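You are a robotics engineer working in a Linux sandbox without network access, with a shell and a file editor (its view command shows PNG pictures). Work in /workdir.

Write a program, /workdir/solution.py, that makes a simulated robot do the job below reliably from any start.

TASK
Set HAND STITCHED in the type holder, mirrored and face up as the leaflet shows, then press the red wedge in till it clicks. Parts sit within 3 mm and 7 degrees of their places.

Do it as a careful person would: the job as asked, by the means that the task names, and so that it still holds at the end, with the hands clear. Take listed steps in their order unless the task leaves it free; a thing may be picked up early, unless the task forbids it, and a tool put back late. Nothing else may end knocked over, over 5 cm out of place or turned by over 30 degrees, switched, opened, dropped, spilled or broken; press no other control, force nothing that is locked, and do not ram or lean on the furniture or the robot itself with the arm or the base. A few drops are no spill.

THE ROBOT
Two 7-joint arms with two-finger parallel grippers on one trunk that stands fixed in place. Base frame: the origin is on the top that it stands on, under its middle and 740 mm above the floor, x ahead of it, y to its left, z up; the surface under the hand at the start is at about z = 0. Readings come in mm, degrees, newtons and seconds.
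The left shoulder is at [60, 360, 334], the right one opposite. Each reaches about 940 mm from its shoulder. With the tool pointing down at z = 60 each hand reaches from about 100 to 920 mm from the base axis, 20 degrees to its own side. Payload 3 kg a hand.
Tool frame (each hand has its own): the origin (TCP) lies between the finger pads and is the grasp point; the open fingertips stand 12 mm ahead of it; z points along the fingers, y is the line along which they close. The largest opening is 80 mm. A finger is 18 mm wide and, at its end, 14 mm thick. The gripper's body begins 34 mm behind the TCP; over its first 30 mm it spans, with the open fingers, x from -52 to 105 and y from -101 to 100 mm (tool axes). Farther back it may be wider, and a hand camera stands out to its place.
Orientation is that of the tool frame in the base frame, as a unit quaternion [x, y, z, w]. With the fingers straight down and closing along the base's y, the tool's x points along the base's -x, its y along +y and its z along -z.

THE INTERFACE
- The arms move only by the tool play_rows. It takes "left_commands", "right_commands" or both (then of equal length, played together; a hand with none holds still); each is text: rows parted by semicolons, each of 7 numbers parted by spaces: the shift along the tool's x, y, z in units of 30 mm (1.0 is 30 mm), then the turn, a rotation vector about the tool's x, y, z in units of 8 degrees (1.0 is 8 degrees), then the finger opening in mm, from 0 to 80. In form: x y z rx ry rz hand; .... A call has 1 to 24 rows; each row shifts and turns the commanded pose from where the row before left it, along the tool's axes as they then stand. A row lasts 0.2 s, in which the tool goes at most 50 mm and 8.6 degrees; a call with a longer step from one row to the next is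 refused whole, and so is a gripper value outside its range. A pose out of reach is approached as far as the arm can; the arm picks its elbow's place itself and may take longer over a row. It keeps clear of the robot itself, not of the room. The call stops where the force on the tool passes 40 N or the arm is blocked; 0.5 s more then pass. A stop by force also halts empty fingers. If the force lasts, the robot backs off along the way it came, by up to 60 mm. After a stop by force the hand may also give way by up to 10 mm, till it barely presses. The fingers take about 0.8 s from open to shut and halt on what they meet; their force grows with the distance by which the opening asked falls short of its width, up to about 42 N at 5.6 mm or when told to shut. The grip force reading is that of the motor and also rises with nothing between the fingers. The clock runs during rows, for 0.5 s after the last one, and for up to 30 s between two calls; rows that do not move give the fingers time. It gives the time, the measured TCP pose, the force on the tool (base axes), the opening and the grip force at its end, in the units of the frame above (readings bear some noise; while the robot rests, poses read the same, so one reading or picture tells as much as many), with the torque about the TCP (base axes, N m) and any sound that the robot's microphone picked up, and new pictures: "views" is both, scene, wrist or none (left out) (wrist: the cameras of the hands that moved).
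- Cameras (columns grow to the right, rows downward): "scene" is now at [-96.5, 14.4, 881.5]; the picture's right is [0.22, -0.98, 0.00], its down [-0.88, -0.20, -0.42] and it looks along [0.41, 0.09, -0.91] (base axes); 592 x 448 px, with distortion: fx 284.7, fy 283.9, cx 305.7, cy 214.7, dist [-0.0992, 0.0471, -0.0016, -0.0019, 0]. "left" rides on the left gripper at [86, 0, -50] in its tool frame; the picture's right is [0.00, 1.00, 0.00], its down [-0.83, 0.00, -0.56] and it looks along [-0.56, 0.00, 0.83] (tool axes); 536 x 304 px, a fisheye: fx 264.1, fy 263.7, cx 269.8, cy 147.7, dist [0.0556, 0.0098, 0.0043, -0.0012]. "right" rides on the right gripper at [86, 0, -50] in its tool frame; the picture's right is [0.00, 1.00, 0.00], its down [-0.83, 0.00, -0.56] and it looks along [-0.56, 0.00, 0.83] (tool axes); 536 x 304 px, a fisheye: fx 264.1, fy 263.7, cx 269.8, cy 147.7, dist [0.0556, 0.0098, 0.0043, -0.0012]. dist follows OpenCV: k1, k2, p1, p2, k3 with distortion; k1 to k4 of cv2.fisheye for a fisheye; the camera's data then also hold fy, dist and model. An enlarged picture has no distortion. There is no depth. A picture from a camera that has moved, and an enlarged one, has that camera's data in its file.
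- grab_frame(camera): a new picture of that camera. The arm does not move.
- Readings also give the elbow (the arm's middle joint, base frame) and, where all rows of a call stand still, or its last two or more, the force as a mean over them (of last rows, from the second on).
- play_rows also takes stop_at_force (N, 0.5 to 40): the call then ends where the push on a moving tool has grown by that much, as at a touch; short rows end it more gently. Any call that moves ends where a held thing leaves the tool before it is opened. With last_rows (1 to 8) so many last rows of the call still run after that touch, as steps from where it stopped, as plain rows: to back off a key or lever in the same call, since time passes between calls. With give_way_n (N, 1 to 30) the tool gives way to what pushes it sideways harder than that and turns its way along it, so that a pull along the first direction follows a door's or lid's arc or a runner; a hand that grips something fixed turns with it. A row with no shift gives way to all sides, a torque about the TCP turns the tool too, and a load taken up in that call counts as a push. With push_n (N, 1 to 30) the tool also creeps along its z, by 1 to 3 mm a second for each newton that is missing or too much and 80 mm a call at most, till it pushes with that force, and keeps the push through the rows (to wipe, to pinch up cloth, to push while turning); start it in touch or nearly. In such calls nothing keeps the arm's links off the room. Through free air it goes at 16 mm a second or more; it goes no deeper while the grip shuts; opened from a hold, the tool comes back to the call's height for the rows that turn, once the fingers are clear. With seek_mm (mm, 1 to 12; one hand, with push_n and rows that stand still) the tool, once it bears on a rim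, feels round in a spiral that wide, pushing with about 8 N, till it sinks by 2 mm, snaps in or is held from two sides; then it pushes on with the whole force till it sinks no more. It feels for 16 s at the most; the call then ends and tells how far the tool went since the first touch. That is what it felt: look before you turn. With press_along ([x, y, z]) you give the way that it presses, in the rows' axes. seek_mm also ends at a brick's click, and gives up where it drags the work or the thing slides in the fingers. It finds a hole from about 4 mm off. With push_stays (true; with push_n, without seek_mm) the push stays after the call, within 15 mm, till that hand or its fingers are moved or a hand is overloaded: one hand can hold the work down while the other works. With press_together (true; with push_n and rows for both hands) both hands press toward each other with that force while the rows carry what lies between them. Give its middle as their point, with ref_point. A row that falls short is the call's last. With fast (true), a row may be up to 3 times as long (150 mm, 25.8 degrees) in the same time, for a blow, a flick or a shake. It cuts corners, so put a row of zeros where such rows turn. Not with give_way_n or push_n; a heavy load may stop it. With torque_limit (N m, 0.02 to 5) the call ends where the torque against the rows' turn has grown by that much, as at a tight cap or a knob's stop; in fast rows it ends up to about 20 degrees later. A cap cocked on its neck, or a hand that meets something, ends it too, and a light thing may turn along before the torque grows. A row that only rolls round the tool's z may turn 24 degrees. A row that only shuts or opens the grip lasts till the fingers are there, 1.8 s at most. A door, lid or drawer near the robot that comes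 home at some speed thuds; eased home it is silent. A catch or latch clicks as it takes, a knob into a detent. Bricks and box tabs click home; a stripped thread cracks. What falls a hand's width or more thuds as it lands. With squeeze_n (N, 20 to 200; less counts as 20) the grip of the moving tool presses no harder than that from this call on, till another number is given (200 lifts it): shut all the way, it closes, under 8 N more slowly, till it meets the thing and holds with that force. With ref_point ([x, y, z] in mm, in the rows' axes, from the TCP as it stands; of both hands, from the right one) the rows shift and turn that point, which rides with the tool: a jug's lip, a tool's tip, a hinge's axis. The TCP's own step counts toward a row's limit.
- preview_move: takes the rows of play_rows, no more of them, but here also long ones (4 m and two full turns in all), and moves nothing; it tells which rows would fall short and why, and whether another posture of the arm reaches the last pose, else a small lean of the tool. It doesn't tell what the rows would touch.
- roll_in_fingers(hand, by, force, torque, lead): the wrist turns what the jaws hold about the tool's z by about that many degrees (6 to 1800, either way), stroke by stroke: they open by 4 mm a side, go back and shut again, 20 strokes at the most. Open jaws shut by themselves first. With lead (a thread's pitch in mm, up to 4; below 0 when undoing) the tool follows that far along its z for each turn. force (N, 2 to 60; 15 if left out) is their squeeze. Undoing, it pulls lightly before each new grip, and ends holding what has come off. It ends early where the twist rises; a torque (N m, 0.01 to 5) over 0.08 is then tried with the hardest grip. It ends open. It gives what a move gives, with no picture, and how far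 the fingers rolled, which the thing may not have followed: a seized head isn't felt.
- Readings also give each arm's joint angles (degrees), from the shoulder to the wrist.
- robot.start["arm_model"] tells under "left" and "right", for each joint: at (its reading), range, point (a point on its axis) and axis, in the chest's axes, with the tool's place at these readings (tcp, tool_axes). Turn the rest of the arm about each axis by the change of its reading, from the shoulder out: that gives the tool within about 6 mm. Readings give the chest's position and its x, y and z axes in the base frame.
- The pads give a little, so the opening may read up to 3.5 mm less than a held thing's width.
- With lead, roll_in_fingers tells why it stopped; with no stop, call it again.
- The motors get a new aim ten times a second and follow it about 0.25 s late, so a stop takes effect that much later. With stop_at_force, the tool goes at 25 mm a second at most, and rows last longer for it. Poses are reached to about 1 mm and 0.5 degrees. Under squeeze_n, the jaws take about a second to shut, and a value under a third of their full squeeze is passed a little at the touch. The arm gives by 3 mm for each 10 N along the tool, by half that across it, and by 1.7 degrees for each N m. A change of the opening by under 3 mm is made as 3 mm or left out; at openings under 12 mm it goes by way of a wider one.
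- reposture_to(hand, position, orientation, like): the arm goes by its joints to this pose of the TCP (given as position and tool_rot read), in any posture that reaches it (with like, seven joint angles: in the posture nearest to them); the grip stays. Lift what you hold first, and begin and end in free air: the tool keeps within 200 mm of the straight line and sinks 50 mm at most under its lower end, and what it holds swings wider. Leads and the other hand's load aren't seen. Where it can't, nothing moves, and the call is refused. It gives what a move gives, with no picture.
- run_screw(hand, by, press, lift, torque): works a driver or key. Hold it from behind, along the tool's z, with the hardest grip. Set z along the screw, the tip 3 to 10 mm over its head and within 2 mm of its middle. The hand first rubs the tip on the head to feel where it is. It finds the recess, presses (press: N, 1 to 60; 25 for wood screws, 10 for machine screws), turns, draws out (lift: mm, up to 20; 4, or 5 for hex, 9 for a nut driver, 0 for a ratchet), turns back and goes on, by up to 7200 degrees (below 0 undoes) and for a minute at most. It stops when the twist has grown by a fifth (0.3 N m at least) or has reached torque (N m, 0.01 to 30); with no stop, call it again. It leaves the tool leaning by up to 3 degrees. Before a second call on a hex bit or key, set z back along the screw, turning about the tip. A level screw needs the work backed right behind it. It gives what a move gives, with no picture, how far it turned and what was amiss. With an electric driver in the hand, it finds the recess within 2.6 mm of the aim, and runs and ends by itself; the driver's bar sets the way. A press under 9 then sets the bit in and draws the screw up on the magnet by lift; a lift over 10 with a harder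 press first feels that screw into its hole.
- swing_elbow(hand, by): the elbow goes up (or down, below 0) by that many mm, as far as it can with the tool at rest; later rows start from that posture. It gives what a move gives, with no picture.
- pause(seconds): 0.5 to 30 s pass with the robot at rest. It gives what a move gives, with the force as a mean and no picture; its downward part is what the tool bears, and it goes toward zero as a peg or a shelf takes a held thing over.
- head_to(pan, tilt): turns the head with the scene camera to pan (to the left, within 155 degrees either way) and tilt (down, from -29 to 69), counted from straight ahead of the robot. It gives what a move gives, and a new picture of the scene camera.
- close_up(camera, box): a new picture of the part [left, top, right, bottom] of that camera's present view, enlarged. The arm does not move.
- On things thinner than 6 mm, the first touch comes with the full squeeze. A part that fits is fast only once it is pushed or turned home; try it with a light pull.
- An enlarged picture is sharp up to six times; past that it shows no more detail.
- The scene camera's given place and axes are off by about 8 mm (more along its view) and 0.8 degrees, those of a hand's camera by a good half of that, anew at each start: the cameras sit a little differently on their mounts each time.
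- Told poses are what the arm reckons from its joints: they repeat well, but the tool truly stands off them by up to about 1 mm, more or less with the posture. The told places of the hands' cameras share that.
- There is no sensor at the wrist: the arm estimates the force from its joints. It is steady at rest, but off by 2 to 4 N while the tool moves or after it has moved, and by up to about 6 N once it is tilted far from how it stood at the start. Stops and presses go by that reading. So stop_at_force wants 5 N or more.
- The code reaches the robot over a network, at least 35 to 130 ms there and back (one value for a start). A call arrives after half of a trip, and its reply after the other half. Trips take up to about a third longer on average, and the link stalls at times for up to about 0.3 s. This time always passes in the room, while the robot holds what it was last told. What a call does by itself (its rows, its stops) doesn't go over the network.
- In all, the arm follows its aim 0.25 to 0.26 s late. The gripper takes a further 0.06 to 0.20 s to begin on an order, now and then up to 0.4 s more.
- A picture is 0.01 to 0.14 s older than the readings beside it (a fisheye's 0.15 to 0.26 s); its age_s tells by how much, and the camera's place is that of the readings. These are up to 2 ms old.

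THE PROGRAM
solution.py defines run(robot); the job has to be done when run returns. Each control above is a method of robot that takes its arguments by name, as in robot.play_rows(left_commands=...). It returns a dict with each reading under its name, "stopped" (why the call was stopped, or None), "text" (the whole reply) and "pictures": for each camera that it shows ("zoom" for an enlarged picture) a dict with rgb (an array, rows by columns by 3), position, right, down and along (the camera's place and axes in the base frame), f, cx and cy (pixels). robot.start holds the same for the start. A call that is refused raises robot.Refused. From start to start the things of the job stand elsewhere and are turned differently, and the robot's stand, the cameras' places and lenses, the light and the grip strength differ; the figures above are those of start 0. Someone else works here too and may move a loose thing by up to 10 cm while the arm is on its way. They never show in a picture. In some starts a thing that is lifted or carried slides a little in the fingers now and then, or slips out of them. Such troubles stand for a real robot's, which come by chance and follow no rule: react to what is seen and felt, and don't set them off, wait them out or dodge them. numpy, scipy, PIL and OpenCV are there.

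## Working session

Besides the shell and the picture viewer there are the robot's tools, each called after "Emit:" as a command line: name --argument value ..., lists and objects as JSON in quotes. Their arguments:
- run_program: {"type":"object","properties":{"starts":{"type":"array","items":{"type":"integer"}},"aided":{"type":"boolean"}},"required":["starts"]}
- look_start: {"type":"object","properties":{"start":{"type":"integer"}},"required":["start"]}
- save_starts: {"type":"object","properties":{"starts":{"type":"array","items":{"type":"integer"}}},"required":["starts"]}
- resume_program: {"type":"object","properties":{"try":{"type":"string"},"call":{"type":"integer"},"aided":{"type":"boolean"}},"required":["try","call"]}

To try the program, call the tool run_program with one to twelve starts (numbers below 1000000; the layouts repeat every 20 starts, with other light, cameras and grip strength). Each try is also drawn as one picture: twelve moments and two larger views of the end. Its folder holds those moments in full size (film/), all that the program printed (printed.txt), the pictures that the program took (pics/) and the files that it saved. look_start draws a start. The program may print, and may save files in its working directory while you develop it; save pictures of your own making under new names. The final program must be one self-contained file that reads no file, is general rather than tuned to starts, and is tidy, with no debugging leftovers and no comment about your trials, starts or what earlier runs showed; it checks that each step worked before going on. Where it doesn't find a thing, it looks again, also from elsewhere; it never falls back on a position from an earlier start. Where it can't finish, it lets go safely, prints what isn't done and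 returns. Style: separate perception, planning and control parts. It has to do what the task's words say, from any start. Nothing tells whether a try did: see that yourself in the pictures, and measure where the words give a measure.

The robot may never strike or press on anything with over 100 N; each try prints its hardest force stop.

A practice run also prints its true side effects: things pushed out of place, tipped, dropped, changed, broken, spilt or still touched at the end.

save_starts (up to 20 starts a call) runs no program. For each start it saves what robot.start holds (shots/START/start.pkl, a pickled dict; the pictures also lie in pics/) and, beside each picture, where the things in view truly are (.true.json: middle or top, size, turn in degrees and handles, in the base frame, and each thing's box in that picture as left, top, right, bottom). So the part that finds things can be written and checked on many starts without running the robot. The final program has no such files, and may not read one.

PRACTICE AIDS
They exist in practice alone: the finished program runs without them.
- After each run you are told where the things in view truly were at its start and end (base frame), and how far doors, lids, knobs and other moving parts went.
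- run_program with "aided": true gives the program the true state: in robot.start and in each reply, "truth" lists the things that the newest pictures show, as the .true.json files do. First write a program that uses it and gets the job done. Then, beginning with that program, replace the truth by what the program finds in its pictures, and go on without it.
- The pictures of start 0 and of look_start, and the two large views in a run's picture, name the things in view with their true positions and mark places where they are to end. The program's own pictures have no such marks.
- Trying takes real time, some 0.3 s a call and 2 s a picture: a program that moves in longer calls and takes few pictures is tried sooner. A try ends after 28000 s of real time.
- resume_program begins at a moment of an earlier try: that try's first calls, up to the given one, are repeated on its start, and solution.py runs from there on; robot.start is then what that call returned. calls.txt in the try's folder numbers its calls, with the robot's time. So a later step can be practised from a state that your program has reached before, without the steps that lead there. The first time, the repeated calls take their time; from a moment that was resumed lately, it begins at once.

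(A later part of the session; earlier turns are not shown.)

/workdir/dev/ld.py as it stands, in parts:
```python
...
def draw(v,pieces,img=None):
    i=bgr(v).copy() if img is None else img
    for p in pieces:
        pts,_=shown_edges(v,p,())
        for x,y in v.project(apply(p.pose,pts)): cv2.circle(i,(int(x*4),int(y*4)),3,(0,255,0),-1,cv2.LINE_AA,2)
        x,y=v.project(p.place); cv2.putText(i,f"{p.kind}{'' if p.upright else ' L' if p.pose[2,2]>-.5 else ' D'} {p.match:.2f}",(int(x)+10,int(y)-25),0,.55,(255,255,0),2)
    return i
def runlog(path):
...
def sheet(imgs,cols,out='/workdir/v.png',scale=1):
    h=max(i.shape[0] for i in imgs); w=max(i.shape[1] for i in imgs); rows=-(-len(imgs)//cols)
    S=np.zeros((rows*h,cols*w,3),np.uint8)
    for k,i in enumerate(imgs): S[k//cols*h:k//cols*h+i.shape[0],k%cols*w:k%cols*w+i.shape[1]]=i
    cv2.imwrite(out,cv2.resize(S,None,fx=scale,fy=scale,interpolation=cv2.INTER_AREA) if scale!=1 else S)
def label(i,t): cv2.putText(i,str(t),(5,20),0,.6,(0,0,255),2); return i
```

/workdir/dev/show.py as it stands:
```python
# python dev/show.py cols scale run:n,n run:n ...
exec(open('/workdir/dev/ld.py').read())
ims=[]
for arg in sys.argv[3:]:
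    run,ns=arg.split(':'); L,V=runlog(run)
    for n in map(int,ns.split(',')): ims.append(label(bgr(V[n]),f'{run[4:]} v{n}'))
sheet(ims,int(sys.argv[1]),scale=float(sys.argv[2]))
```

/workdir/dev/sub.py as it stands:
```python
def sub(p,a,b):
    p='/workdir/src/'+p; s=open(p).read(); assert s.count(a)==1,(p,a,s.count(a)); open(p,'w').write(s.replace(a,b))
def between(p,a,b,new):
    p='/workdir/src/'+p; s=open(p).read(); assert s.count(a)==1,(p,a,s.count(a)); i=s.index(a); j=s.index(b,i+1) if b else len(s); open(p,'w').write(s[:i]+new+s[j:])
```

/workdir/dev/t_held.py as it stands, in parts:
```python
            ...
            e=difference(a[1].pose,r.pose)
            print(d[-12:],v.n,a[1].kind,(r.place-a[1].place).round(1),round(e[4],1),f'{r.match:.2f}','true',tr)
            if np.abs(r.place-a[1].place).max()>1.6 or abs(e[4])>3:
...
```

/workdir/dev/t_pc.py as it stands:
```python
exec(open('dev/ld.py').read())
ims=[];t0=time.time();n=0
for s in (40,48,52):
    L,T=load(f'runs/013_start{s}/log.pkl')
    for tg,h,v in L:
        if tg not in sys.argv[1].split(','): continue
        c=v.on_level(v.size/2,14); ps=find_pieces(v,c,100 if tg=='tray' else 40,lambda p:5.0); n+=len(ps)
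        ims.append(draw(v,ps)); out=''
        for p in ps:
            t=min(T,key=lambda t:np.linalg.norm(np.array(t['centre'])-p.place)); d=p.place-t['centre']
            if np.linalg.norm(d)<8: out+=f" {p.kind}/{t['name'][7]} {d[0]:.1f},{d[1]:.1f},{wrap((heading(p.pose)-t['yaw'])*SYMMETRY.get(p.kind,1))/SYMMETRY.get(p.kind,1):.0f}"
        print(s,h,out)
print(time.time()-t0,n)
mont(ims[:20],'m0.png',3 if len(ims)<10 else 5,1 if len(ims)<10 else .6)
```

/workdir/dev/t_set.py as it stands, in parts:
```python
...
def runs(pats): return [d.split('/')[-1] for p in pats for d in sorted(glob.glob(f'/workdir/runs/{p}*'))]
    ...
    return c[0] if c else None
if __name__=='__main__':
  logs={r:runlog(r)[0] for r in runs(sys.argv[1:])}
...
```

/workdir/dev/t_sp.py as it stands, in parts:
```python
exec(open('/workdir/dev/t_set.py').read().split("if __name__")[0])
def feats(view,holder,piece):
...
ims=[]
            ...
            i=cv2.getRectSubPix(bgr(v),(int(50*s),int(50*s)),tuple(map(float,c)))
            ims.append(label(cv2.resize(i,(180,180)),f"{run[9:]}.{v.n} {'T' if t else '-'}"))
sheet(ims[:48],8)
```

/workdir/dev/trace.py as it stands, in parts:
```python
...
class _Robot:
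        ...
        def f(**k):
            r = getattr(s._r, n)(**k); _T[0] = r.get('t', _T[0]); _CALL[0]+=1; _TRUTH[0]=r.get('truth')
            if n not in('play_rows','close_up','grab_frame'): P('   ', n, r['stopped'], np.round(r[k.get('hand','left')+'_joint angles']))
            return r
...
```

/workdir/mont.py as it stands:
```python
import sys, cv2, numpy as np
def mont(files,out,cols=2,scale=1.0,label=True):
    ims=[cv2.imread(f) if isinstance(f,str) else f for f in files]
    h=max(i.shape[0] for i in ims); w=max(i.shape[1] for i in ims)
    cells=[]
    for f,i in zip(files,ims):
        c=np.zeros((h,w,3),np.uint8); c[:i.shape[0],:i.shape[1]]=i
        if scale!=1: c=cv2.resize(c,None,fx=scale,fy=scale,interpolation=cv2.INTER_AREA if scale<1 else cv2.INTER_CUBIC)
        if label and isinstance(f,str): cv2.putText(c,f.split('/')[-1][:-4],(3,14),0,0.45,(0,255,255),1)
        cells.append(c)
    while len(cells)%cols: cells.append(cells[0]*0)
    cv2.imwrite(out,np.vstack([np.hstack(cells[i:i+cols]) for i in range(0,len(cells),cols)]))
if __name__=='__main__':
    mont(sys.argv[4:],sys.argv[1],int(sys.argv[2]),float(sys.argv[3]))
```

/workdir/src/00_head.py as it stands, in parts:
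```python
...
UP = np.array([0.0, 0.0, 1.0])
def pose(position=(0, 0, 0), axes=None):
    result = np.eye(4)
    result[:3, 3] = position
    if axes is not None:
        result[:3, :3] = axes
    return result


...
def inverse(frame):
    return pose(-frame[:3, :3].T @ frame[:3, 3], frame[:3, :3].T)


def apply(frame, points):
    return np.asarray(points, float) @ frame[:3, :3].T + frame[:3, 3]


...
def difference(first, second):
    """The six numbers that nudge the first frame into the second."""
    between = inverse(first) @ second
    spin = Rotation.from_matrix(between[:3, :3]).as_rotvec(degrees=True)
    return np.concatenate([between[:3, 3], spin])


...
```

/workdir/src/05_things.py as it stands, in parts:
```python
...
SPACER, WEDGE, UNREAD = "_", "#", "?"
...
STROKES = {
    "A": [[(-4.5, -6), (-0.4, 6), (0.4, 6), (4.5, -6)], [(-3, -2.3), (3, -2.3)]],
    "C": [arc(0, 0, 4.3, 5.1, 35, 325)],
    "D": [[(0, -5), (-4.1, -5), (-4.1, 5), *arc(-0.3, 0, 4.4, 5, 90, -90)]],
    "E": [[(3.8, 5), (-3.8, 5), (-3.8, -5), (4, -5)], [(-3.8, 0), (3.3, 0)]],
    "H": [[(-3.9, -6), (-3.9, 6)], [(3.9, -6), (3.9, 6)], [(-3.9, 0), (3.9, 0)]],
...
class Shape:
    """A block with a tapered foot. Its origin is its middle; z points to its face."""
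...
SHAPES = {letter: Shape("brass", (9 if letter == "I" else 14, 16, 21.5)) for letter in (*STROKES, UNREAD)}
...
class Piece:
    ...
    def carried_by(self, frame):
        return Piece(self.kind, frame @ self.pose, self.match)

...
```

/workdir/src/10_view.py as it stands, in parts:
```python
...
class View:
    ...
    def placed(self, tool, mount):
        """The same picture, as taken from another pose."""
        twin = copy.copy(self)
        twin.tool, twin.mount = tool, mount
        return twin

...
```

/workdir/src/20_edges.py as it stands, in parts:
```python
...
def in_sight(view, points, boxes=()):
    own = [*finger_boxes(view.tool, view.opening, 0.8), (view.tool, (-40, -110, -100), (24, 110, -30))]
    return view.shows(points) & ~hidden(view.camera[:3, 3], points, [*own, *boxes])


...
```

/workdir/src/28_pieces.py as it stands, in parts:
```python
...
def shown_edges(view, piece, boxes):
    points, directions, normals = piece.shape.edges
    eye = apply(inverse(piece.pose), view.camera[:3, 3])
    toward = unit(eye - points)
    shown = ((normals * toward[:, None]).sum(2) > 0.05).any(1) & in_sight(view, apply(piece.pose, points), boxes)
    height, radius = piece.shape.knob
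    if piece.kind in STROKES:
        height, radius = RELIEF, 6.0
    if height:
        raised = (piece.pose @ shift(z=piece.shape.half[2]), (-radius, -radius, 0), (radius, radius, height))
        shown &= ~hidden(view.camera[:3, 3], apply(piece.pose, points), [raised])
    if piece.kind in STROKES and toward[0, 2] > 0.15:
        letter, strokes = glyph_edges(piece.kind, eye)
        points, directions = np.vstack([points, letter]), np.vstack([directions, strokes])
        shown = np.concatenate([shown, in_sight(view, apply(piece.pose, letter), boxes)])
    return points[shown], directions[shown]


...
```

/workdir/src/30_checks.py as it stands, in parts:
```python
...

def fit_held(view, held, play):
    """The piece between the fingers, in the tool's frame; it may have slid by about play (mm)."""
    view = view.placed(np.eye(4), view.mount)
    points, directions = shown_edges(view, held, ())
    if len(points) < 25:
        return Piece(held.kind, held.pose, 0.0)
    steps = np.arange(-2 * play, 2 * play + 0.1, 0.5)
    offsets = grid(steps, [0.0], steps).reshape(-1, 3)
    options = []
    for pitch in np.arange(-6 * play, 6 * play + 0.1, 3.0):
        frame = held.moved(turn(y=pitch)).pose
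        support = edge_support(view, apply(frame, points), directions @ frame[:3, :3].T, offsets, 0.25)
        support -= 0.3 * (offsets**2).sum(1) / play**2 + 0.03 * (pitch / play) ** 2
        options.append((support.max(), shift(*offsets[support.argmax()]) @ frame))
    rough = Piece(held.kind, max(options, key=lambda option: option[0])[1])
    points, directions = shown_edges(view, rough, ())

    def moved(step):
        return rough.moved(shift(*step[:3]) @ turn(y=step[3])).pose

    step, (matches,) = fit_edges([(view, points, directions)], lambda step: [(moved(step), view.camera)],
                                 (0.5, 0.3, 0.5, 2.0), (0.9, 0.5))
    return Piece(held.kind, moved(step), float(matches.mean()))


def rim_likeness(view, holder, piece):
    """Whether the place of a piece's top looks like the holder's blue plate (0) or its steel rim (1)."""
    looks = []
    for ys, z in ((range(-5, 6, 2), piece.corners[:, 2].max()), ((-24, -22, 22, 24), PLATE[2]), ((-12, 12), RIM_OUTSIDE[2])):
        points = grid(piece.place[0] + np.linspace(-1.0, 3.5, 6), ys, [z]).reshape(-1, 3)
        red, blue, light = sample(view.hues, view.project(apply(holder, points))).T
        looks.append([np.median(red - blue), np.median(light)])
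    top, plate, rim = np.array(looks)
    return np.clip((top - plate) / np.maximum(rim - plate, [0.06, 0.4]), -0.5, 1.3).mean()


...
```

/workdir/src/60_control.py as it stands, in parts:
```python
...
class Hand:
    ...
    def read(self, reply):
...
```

```bash
cd /workdir && grep -E "^ *(27[4-9]|35[0-7]|54[0-9]|55[0-5])\." runs/018_start3/out.txt | sed -E 's/z\[[^]]*\]//g; s/  +/ /g' | cut -c1-210; grep -E "^ *(26[0-9]|27[0-4]|33[0-9]|34[0-4])\." runs/018_start0/out.txt | sed -E 's/z\[[^]]*\]//g; s/  +/ /g' | cut -c1-210
```

```text
 274.7 #175 move left [[271.5 87.8 88. ] h-174.6 l-0.1] 1 err [ 0.6 -0.6 0.7 0. 0. 0.1] F [-0.9 1. 0.5] gap 24.1 q [ -8 2 59 166 -6 14 -118] 
 274.7 #176 find_set v44 4 nominal -47.0 => <C [-49. 0.5 26.7] h-0.0 m0.89> (0.0s)
 274.7 #176 PLAN 5 Carry(2.43 left <T [ 283.7 -170.3 15.8] h-87.3 m0.91> [[ 283.8 -173. 28. ] h-87.3 l-0.0] -> [[287.6 89.3 39. ] h5.4 l-0.0] True) (0.1s)
 275.7 #177 swing_elbow None [ -8. 2. 58. 166. -6. 14. -118.]
 278.9 #178 move left [[ 283.8 -173. 76. ] h-87.3 l-0.0] 5 err [0.4 0.1 0.8 0.1 0.2 0.2] F [ 0.1 1.1 -0.9] gap 24.1 q [ 42 32 25 120 -24 33 -4] 
 278.9 #179 find_again v45 <T [ 283.7 -170.3 15.8] h-87.3 m0.91> => None (0.0s)
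 278.9 #179 TROUBLE the type T is not where it was
 279.8 #180 move left [[ 283.9 -172.9 75.8] h-87.4 l0.1] 1 err [ 0.4 -0. 0.8 0.1 0.1 0.2] F [-0.1 1.1 -1. ] gap 24.1 q [ 42 32 25 120 -24 33 -4] 
 351.7 #224 move left [[290.4 89.7 40.3] h5.2 l-0.2] 2 12.0 err [ 0.1 -0. -0.8 0.1 0. 0. ] F [-0.3 1.2 0.4] gap 15.1 q [ 65 14 -10 161 22 6 39] 
 353.8 #225 move left [[284.2 89.1 40.3] h5.2 l-0.2] 1 9.0 err [-2. 0.3 -0.5 0.2 -0.2 0. ] F [5.7 2.1 0.1] gap 15.1 q [ 65 13 -9 162 22 5 39] 
 356.2 #226 move left 0 err [0. 0. 0. 0. 0. 0.] F [-0.8 1.4 0.4] gap 24.1 q [ 65 14 -9 162 22 5 39] 
 357.6 #227 move left [[284.2 89.1 88.3] h5.2 l-0.2] 1 err [ 0.2 0.2 -0.5 0.2 -0.2 0. ] F [-1.2 0.1 -1.4] gap 24.1 q [ 76 2 -25 165 2 14 55] 
 357.6 #228 find_set v58 5 nominal -33.0 => None (0.0s)
 357.6 #228 TROUBLE the type T is not in its place
 540.1 #345 move right [[290. 180.1 200. ] h149.8 l0.0] 1 err [ 0.2 0.4 -0.3 0. -0.1 0.1] F [-0.4 0.3 0. ] gap 79.9 q [ 57 16 10 118 -4 46 -80] 
 542.9 #346 reposture_to None [ -1. -38. 0. 120. 0. 98. -0.]
 546.0 #347 reposture_to None [ 74. 34. 0. 87. -15. 85. -26.]
 547.3 #348 move right [[282.5 209.2 193. ] h105.0 l30.0] 3 err [-0.1 0.1 0.2 0.2 -0.1 0.2] F [-1. -0.2 1.5] gap 79.9 q [ 68 35 7 87 -19 85 -24] 
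 547.3 #349 find_pieces v85 => (<T [290. 180.2 10.8] h-119.6 m0.78>) (0.2s)
 547.3 #349 PLAN 7 Carry(0.38 right <T [290. 180.2 10.8] h-119.6 m0.78> [[288.6 177.9 23. ] h60.4 l-0.0] -> [[307.6 91.9 39. ] h-174.4 l-0.0] True) (0.1s)
 548.6 #350 move right [[282.5 209.2 200. ] h105.0 l30.0] 1 err [-0.1 0.2 0.3 0.2 -0.1 0.1] F [-1.4 -0.5 0.4] gap 24.8 q [ 68 35 7 87 -19 86 -24] 
 551.4 #351 reposture_to None [ -1. -38. 0. 120. 0. 98. -0.]
 554.0 #352 reposture_to None [ 64. 16. 3. 119. -1. 46. 8.]
 555.4 #353 move right [[288.6 177.9 71. ] h60.4 l-0.0] 3 err [-0.2 0.1 0.2 -0.1 0.1 -0.2] F [-0.4 0.3 0.7] gap 24.8 q [ 64 30 3 119 -3 31 8] 
 555.4 #354 find_again v86 <T [290. 180.2 10.8] h-119.6 m0.78> => None (0.0s)
 555.4 #354 TROUBLE the type T is not where it was
 265.8 #162 move right [[233.8 312.3 74.5] h-176.0 l-0.0] 5 err [-1.9 0.1 -0.7 0.1 0. -0.1] F [-0.7 -1.7 -0.9] gap 23.9 q [ 53 48 27 91 -27 47 -93] 
 266.8 #163 move right [[233.8 312.3 74.5] h-176.0 l-0.0] 1 err [-0.4 -0.4 0.2 0.1 0. -0. ] F [ 0.8 -0.6 -1.5] gap 23.9 q [ 53 49 27 90 -28 47 -93] 
 266.8 #164 find_again v43 <T [233.8 312.3 15.8] h-86.0 m0.92> => <T [233. 312.6 15.8] h-86.0 m0.86> (0.0s)
 269.5 #165 move right [[233. 312.6 26.5] h-176.0 l-0.0] 2 9.0 err [-0.5 0.1 -0.8 0.1 0. -0.1] F [ 0.1 -1.7 -1. ] gap 23.9 q [ 54 54 25 88 -29 44 -92] 
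 271.3 #166 move right 0 err [0. 0. 0. 0. 0. 0.] F [ 0.2 -1.5 -0.7] gap 13.1 q [ 54 54 25 88 -29 44 -92] 
 272.5 #167 move right [[233. 312.6 58.5] h-176.0 l-0.0] 1 err [-0. 0.6 -1. 0.1 -0.1 0. ] F [-2.2 -1. -1.2] gap 13.1 q [ 53 50 26 90 -28 46 -93] 
 273.7 #168 TROUBLE a piece slipped out of the fingers
 273.7 #168 move right [[310. 160. 54.4] h-176.0 l-0.0] 3 err [ -6.2 -14.6 -1.4 0.2 0. -0.1] F [-2.9 -2.9 0.6] gap 0.0 q [ 37 36 27 117 -30 33 -99] exc 
 274.9 #169 move right [[302.8 174.1 75. ] h-175.9 l0.0] 1 err [ 0.4 0.5 0.4 -0.1 -0.1 0. ] F [-0.5 -0.4 -2.8] gap 0.0 q [ 36 34 29 118 -28 35 -100] 
 330.9 #203 reposture_to None [ -1. -38. 1. 120. 0. 98. -0.]
 333.7 #204 reposture_to None [ 67. 24. 4. 105. -2. 51. -22.]
 335.1 #205 move right [[273.6 242.8 76. ] h93.4 l-0.0] 3 err [-0.2 -0.4 -0.6 -0.1 0.1 -0. ] F [ 1.8 -1.4 -1.2] gap 24.8 q [ 66 36 4 106 -4 37 -20] 
 335.1 #206 find_again v53 <T [273.5 245.5 15.8] h-86.6 m0.93> => <T [273.3 245.9 15.8] h-86.4 m0.86> (0.0s)
 337.9 #207 move right [[273.5 243.2 28. ] h93.6 l-0.0] 2 9.0 err [-0. 0.1 -0.9 -0.1 0.1 0.2] F [-0.3 -2. -0.4] gap 24.8 q [ 68 42 3 105 -4 33 -21] 
 339.6 #208 move right 0 err [0. 0. 0. 0. 0. 0.] F [-0.4 -2.1 -0.3] gap 15.0 q [ 68 42 3 105 -4 33 -21] 
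 340.8 #209 move right [[273.5 243.2 60. ] h93.6 l-0.0] 1 err [-0.3 0.4 -0.9 -0.1 0.1 0.2] F [ 1.7 -1.6 -1.4] gap 15.0 q [ 67 38 3 106 -4 36 -21] 
 343.6 #210 TROUBLE a piece slipped out of the fingers
 343.6 #210 move right [[279.3 -7.6 75.8] h179.3 l-0.0] 5 err [ -1.2 -36.2 2. 0. 0.1 12.4] F [ 0.3 0.6 -0.7] gap 0.0 q [ 38 16 19 147 -16 19 -94] exc 
 344.6 #211 move right [[278.5 28.6 75. ] h166.9 l0.1] 1 err [-0. 0. 0.1 -0. 0. 0.1] F [-1.1 -0.2 -0.3] gap 0.0 q [ 38 15 20 147 -16 19 -95] 
```

```bash
cd /workdir && python dev/show.py 3 0.8 018_start3:45,58,85,86 018_start2:24,25 && python - <<'E'
exec(open('/workdir/dev/ld.py').read())
L,V=runlog('018_start3')
for n in (45,58,85,86):
    print(n,[(t['name'],t['centre'],t['yaw'],t.get('tilt')) for t in V[n].truth if 'letter t' in t['name']])
E
```

```text
45 [('letter t type', [344.0, -200.0, 17.0], -89.0, 0), ('letter t type', [255.0, 328.0, 17.0], -90.0, 0)]
58 [('letter t type', [283.0, 90.0, 28.0], 5.0, 0), ('letter t type', [255.0, 328.0, 17.0], -90.0, 0)]
85 [('letter t type', [283.0, 90.0, 28.0], 5.0, 0), ('letter t type', [290.0, 180.0, 12.0], -120.0, 0)]
86 [('letter t type', [283.0, 90.0, 28.0], 5.0, 0), ('letter t type', [290.0, 180.0, 12.0], -120.0, 0)]
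```

View /workdir/v.png

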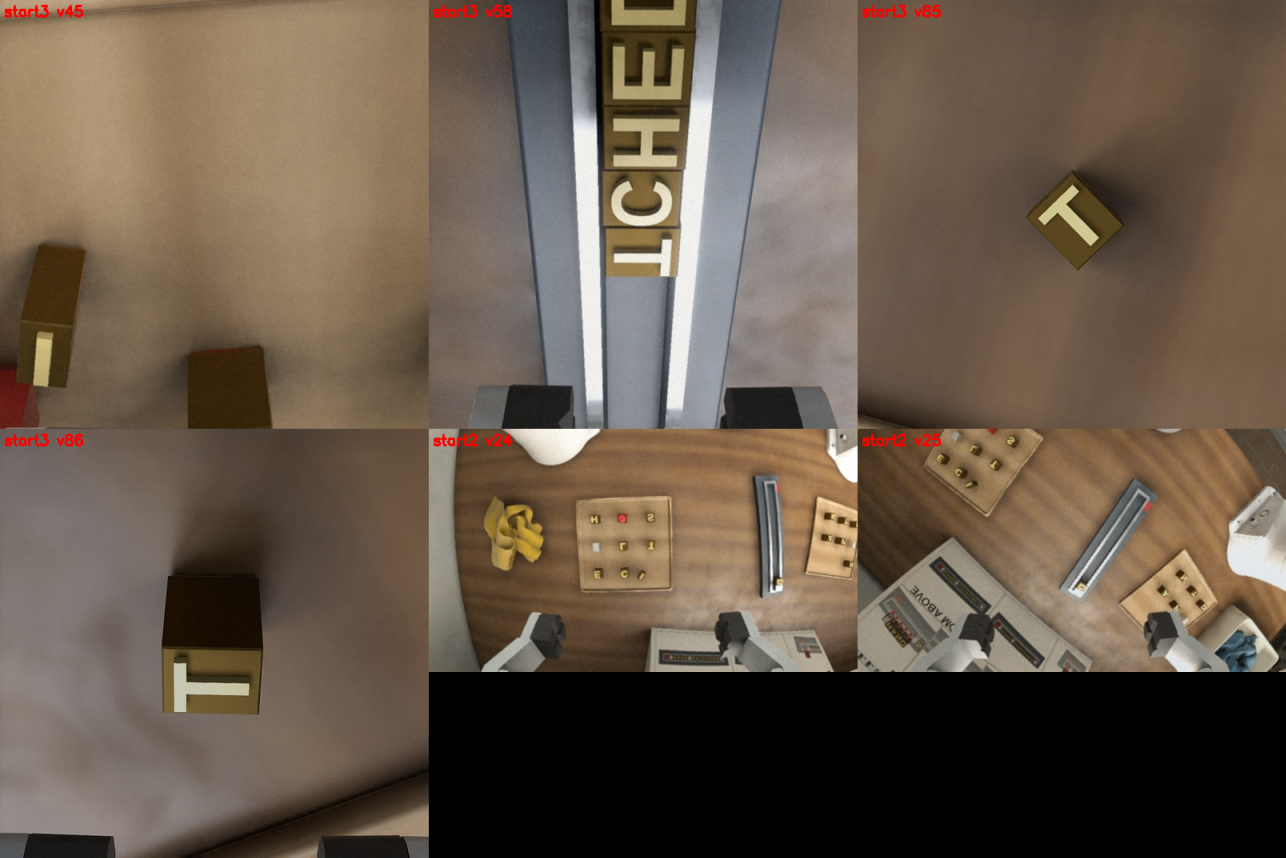

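```bash
cd /workdir && cat > dev/t_held2.py <<'E'
exec(open('/workdir/dev/t_set.py').read().split("if __name__")[0])
def cases(pats):
    out=[]
    for run in runs(pats):
        for n,a,r in runlog(run)[0]:
            if n=='fit_held' and a[0].truth:
                v=a[0]; w=a[1].carried_by(v.tool)
                t=min(v.truth,key=lambda t:np.linalg.norm(np.array(t['centre'])-w.place))
                c=np.array(t['centre'])-UP*(0.75 if a[1].kind in STROKES else 3 if a[1].kind==WEDGE else 0)
                d=apply(inverse(v.tool),c)-a[1].place
                if np.linalg.norm(d)<12 and not (out and out[-1][1].n==v.n and out[-1][0]==run): out.append((run,v,a[1],d,t['tilt']))
    return out
def report(C,f,lim=1.5,pics=False):
    E=[];ims=[]
    for run,v,h,d,tilt in C:
        r=f(v,h); m=r.place-h.place; e=difference(h.pose,r.pose)
        E.append([*(m-d),np.linalg.norm(e[3:])-tilt,*m])
        if np.abs(m-d)[[0,2]].max()>lim+0.7 or abs(E[-1][3])>3 or np.abs(d).max()>2 or tilt>2:
            print(run[4:],v.n,h.kind,'fit',m.round(1),round(e[4],1),f'{r.match:.2f}','true',d.round(1),tilt)
            vv=v.placed(np.eye(4),v.mount); ims+=[label(draw(vv,[h])[60:500,110:430].copy(),f'{run[9:]}.{v.n}'),draw(vv,[r])[60:500,110:430]]
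    E=np.array(E); print(len(E),'mean',E.mean(0),'sd',E.std(0))
    if pics and ims: sheet(ims[:24],6)
if __name__=='__main__':
    C=cases(sys.argv[1:]); print('prior err sd',np.std([c[3] for c in C],0),np.mean([c[3] for c in C],0))
    report(C,lambda v,h:fit_held(v,h,2.0),pics=True)
E
python dev/t_held2.py 017 018
```

```text
prior err sd [0.85 0.47 0.51] [ 0.28  0.   -0.14]
start14 18 D fit [ 1.  -0.1 -0.3] 0.3 0.83 true [ 2.   0.5 -0.4] 0
start14 43 T fit [ 3.6 -0.  -1.4] -3.6 0.86 true [1.5 0.3 0.2] 0
start14 59 _ fit [ 3.1  0.  -1.6] -2.9 0.92 true [ 0.5  1.1 -0.2] 0
start0 36 T fit [-0.8  0.1  3.3] 0.4 0.82 true [1.  0.4 2.6] 1
start14 50 _ fit [ 2.1  0.1 -2. ] 3.2 0.86 true [-0.3  0.3 -0.1] 0
start14 58 N fit [ 0.8 -0.1 -0.3] -0.4 0.79 true [ 2.1  0.3 -0.8] 0
start2 91 _ fit [-1.3  0.2  0.2] -3.6 0.91 true [-1.5 -0.9 -1. ] 3
start3 42 C fit [1.  0.  0.9] -5.8 0.75 true [ 0.4 -0.5 -0.4] 0
64 mean [-0.43  0.03  0.51  0.9  -0.15  0.04  0.37] sd [0.99 0.53 0.78 1.04 1.17 0.1  0.81]
```

View /workdir/v.png

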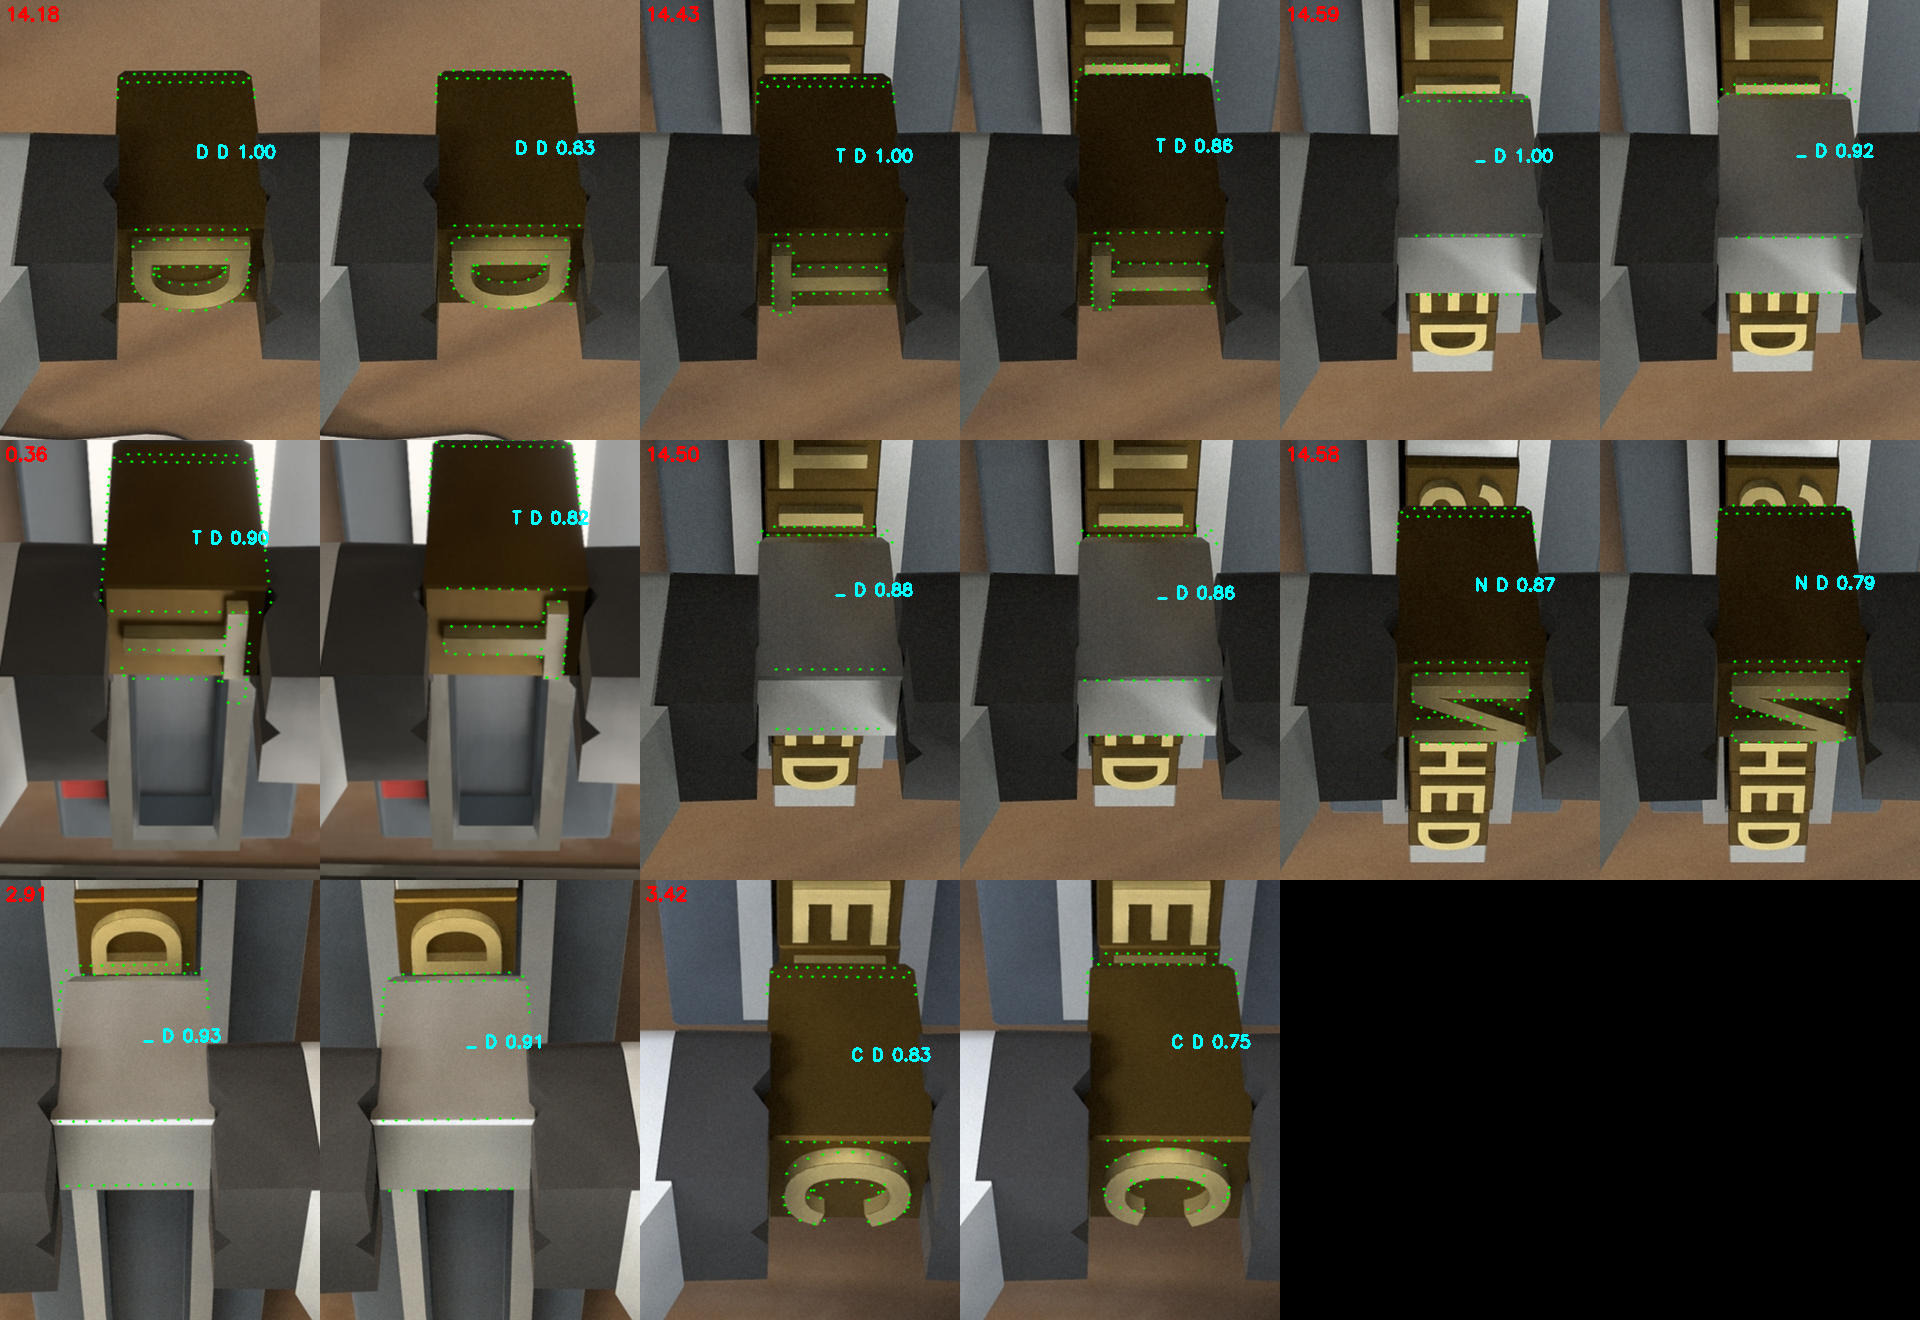

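```bash
cd /workdir && python - <<'E'
exec(open('dev/sub.py').read())
sub('28_pieces.py','''    shown = ((normals * toward[:, None]).sum(2) > 0.05).any(1) & in_sight(view, apply(piece.pose, points), boxes)
''','''    facing = (normals * toward[:, None]).sum(2) > 0.05
    faint = facing.all(1) & ((normals[:, 0] * normals[:, 1]).sum(1) > 0.7)
    shown = facing.any(1) & ~faint & in_sight(view, apply(piece.pose, points), boxes)
''')
sub('30_checks.py','''-0.5, 1.3).mean()''','''-0.5, 1.3).max()''')
sub('30_checks.py','''    return np.clip((top - plate) / np.maximum(rim - plate, [0.06, 0.4]), -0.5, 1.3).max()''','''    return ((top - plate) / np.maximum(rim - plate, [0.06, 0.4])).max()''')
sub('30_checks.py','''"""Whether the place of a piece's top looks like the holder's blue plate (0) or its steel rim (1)."""''','''"""Whether a piece's top, in hue or in brightness, is like the holder's blue plate (0) or its steel rim (1)."""''')
E
python dev/t_held2.py 017 018; python dev/t_pc.py tray
```

```text
prior err sd [0.85 0.47 0.51] [ 0.28  0.   -0.14]
start14 18 D fit [ 0.8 -0.1 -0.2] 0.4 0.88 true [ 2.   0.5 -0.4] 0
start0 36 T fit [-1.1  0.1  3.5] 0.5 0.90 true [1.  0.4 2.6] 1
start14 58 N fit [ 0.1 -0.1  0.2] -0.8 0.84 true [ 2.1  0.3 -0.8] 0
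start2 41 _ fit [-3.6  0.1  1.6] -3.9 0.79 true [-0.9  0.4 -0.1] 2
start2 66 _ fit [-3.8  0.   2. ] -4.0 0.84 true [-0.6 -0.7 -0.9] 2
start2 89 _ fit [-3.6  0.   1.8] -3.6 0.79 true [-0.5 -0.3 -0.3] 2
start2 91 _ fit [-2.8  0.1  1.1] -3.9 0.91 true [-1.5 -0.9 -1. ] 3
start3 14 _ fit [-3.8 -0.   2.4] -2.2 0.84 true [-1.1 -0.2  0.6] 0
64 mean [-1.14  0.02  0.91  0.8  -0.86  0.02  0.77] sd [0.82 0.51 0.73 0.58 1.23 0.09 0.76]
40 left  E/e 1.2,0.1,-1 C/c 1.2,0.1,-2 T/t 1.4,-0.2,-0 H/h 1.5,0.2,-1 I/i 1.2,-0.2,0 S/s 1.6,-0.2,0 _/b 1.2,0.2,-0
40 right  H/h 0.2,0.1,0 D/d -0.1,-0.3,0 T/t 0.7,-0.1,0 D/d -0.2,-0.2,0 N/n 0.3,0.3,-0 A/a -0.0,0.0,0 _/b -0.2,-0.6,-0 _/b 0.5,-0.9,-1
48 left  E/e 0.6,-0.1,-0 C/c 0.6,-0.3,-0 T/t 1.0,-0.4,-0 H/h 1.0,0.1,-1 S/s 1.2,-0.4,0 I/i 0.8,-0.5,-0 _/b 0.8,0.1,-0
48 right  H/h -1.4,0.1,0 D/d -0.9,-0.0,-0 T/t -0.8,0.0,-3 D/d -1.2,0.6,-0 A/a -1.0,0.5,-0 N/n -0.8,0.5,1 _/b -1.6,0.4,-0 _/b -1.0,-0.3,-1
52 left  H/h 0.1,-0.4,-0 T/t -0.2,-0.6,1 C/c -0.3,-0.3,1 E/e -0.0,-0.3,0 S/s 0.2,-0.5,-1 I/i -0.2,-0.4,-0 _/b 0.1,-0.6,-1
52 right  D/d 0.4,0.4,-1 H/h -0.1,-0.2,1 T/t 0.6,0.5,0 D/d 0.2,0.2,1 N/n 0.6,0.9,1 A/a 0.4,1.0,-0 _/b -0.0,-0.1,-1 _/b 0.2,0.4,-1
18.80276918411255 54
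```

```bash
cd /workdir && cat > dev/t_held3.py <<'E'
exec(open('/workdir/dev/t_held2.py').read().split("if __name__=='__main__':\n    C=")[0])
C=cases(['017','018'])
for tp in [(2,.8),(2,1.2),(2,1.5),(1.5,1.5),(2.5,1.2)]:
    for k in list(SHAPES):
        if k!=WEDGE: SHAPES[k]=Shape(SHAPES[k].metal,SHAPES[k].size,tp)
    for name,sel in (('type',lambda k:k in STROKES),('spacer',lambda k:k=='_'),('wedge',lambda k:k=='#')):
        E=[]
        for run,v,h,d,tilt in C:
            if sel(h.kind):
                r=fit_held(v,h,2.0); E.append([*(r.place-h.place-d),difference(h.pose,r.pose)[4]*np.sign(h.pose[1,1]),r.match])
        print(tp,name,len(E),np.mean(E,0),np.std(E,0))
E
python dev/t_held3.py
```

```text
(2, 0.8) type 42 [-0.82 -0.11  0.59  0.54  0.87] [0.73 0.46 0.61 0.75 0.05]
(2, 0.8) spacer 22 [-1.76  0.26  1.52 -1.33  0.91] [0.61 0.52 0.5  1.52 0.07]
(2, 0.8) wedge 0 nan nan
(2, 1.2) type 42 [-0.17 -0.11  0.29  1.07  0.85] [0.95 0.48 0.81 1.03 0.05]
(2, 1.2) spacer 22 [-1.16  0.28  1.17 -1.19  0.9 ] [0.79 0.55 0.61 1.5  0.05]
(2, 1.2) wedge 0 nan nan
(2, 1.5) type 42 [-0.15 -0.12  0.47  2.22  0.83] [1.08 0.49 0.95 1.15 0.05]
(2, 1.5) spacer 22 [-0.59  0.27  0.84 -0.53  0.91] [0.92 0.56 0.63 1.39 0.04]
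(2, 1.5) wedge 0 nan nan
(1.5, 1.5) type 42 [-0.2  -0.11  0.49  2.23  0.83] [1.22 0.48 1.   1.6  0.05]
(1.5, 1.5) spacer 22 [-0.81  0.27  0.96 -0.64  0.92] [1.01 0.55 0.7  1.41 0.04]
(1.5, 1.5) wedge 0 nan nan
(2.5, 1.2) type 42 [-0.04 -0.11  0.19  1.    0.84] [0.99 0.47 0.83 1.06 0.05]
(2.5, 1.2) spacer 22 [-0.81  0.27  0.96 -0.92  0.89] [0.62 0.54 0.58 1.46 0.06]
(2.5, 1.2) wedge 0 nan nan
numpy/_core/fromnumeric.py:3860: RuntimeWarning: Mean of empty slice.
  return _methods._mean(a, axis=axis, dtype=dtype,
numpy/_core/_methods.py:144: RuntimeWarning: invalid value encountered in scalar divide
  ret = ret.dtype.type(ret / rcount)
numpy/_core/_methods.py:222: RuntimeWarning: Degrees of freedom <= 0 for slice
  ret = _var(a, axis=axis, dtype=dtype, out=out, ddof=ddof,
numpy/_core/_methods.py:180: RuntimeWarning: invalid value encountered in divide
  arrmean = um.true_divide(arrmean, div, out=arrmean,
numpy/_core/_methods.py:214: RuntimeWarning: invalid value encountered in scalar divide
  ret = ret.dtype.type(ret / rcount)
```

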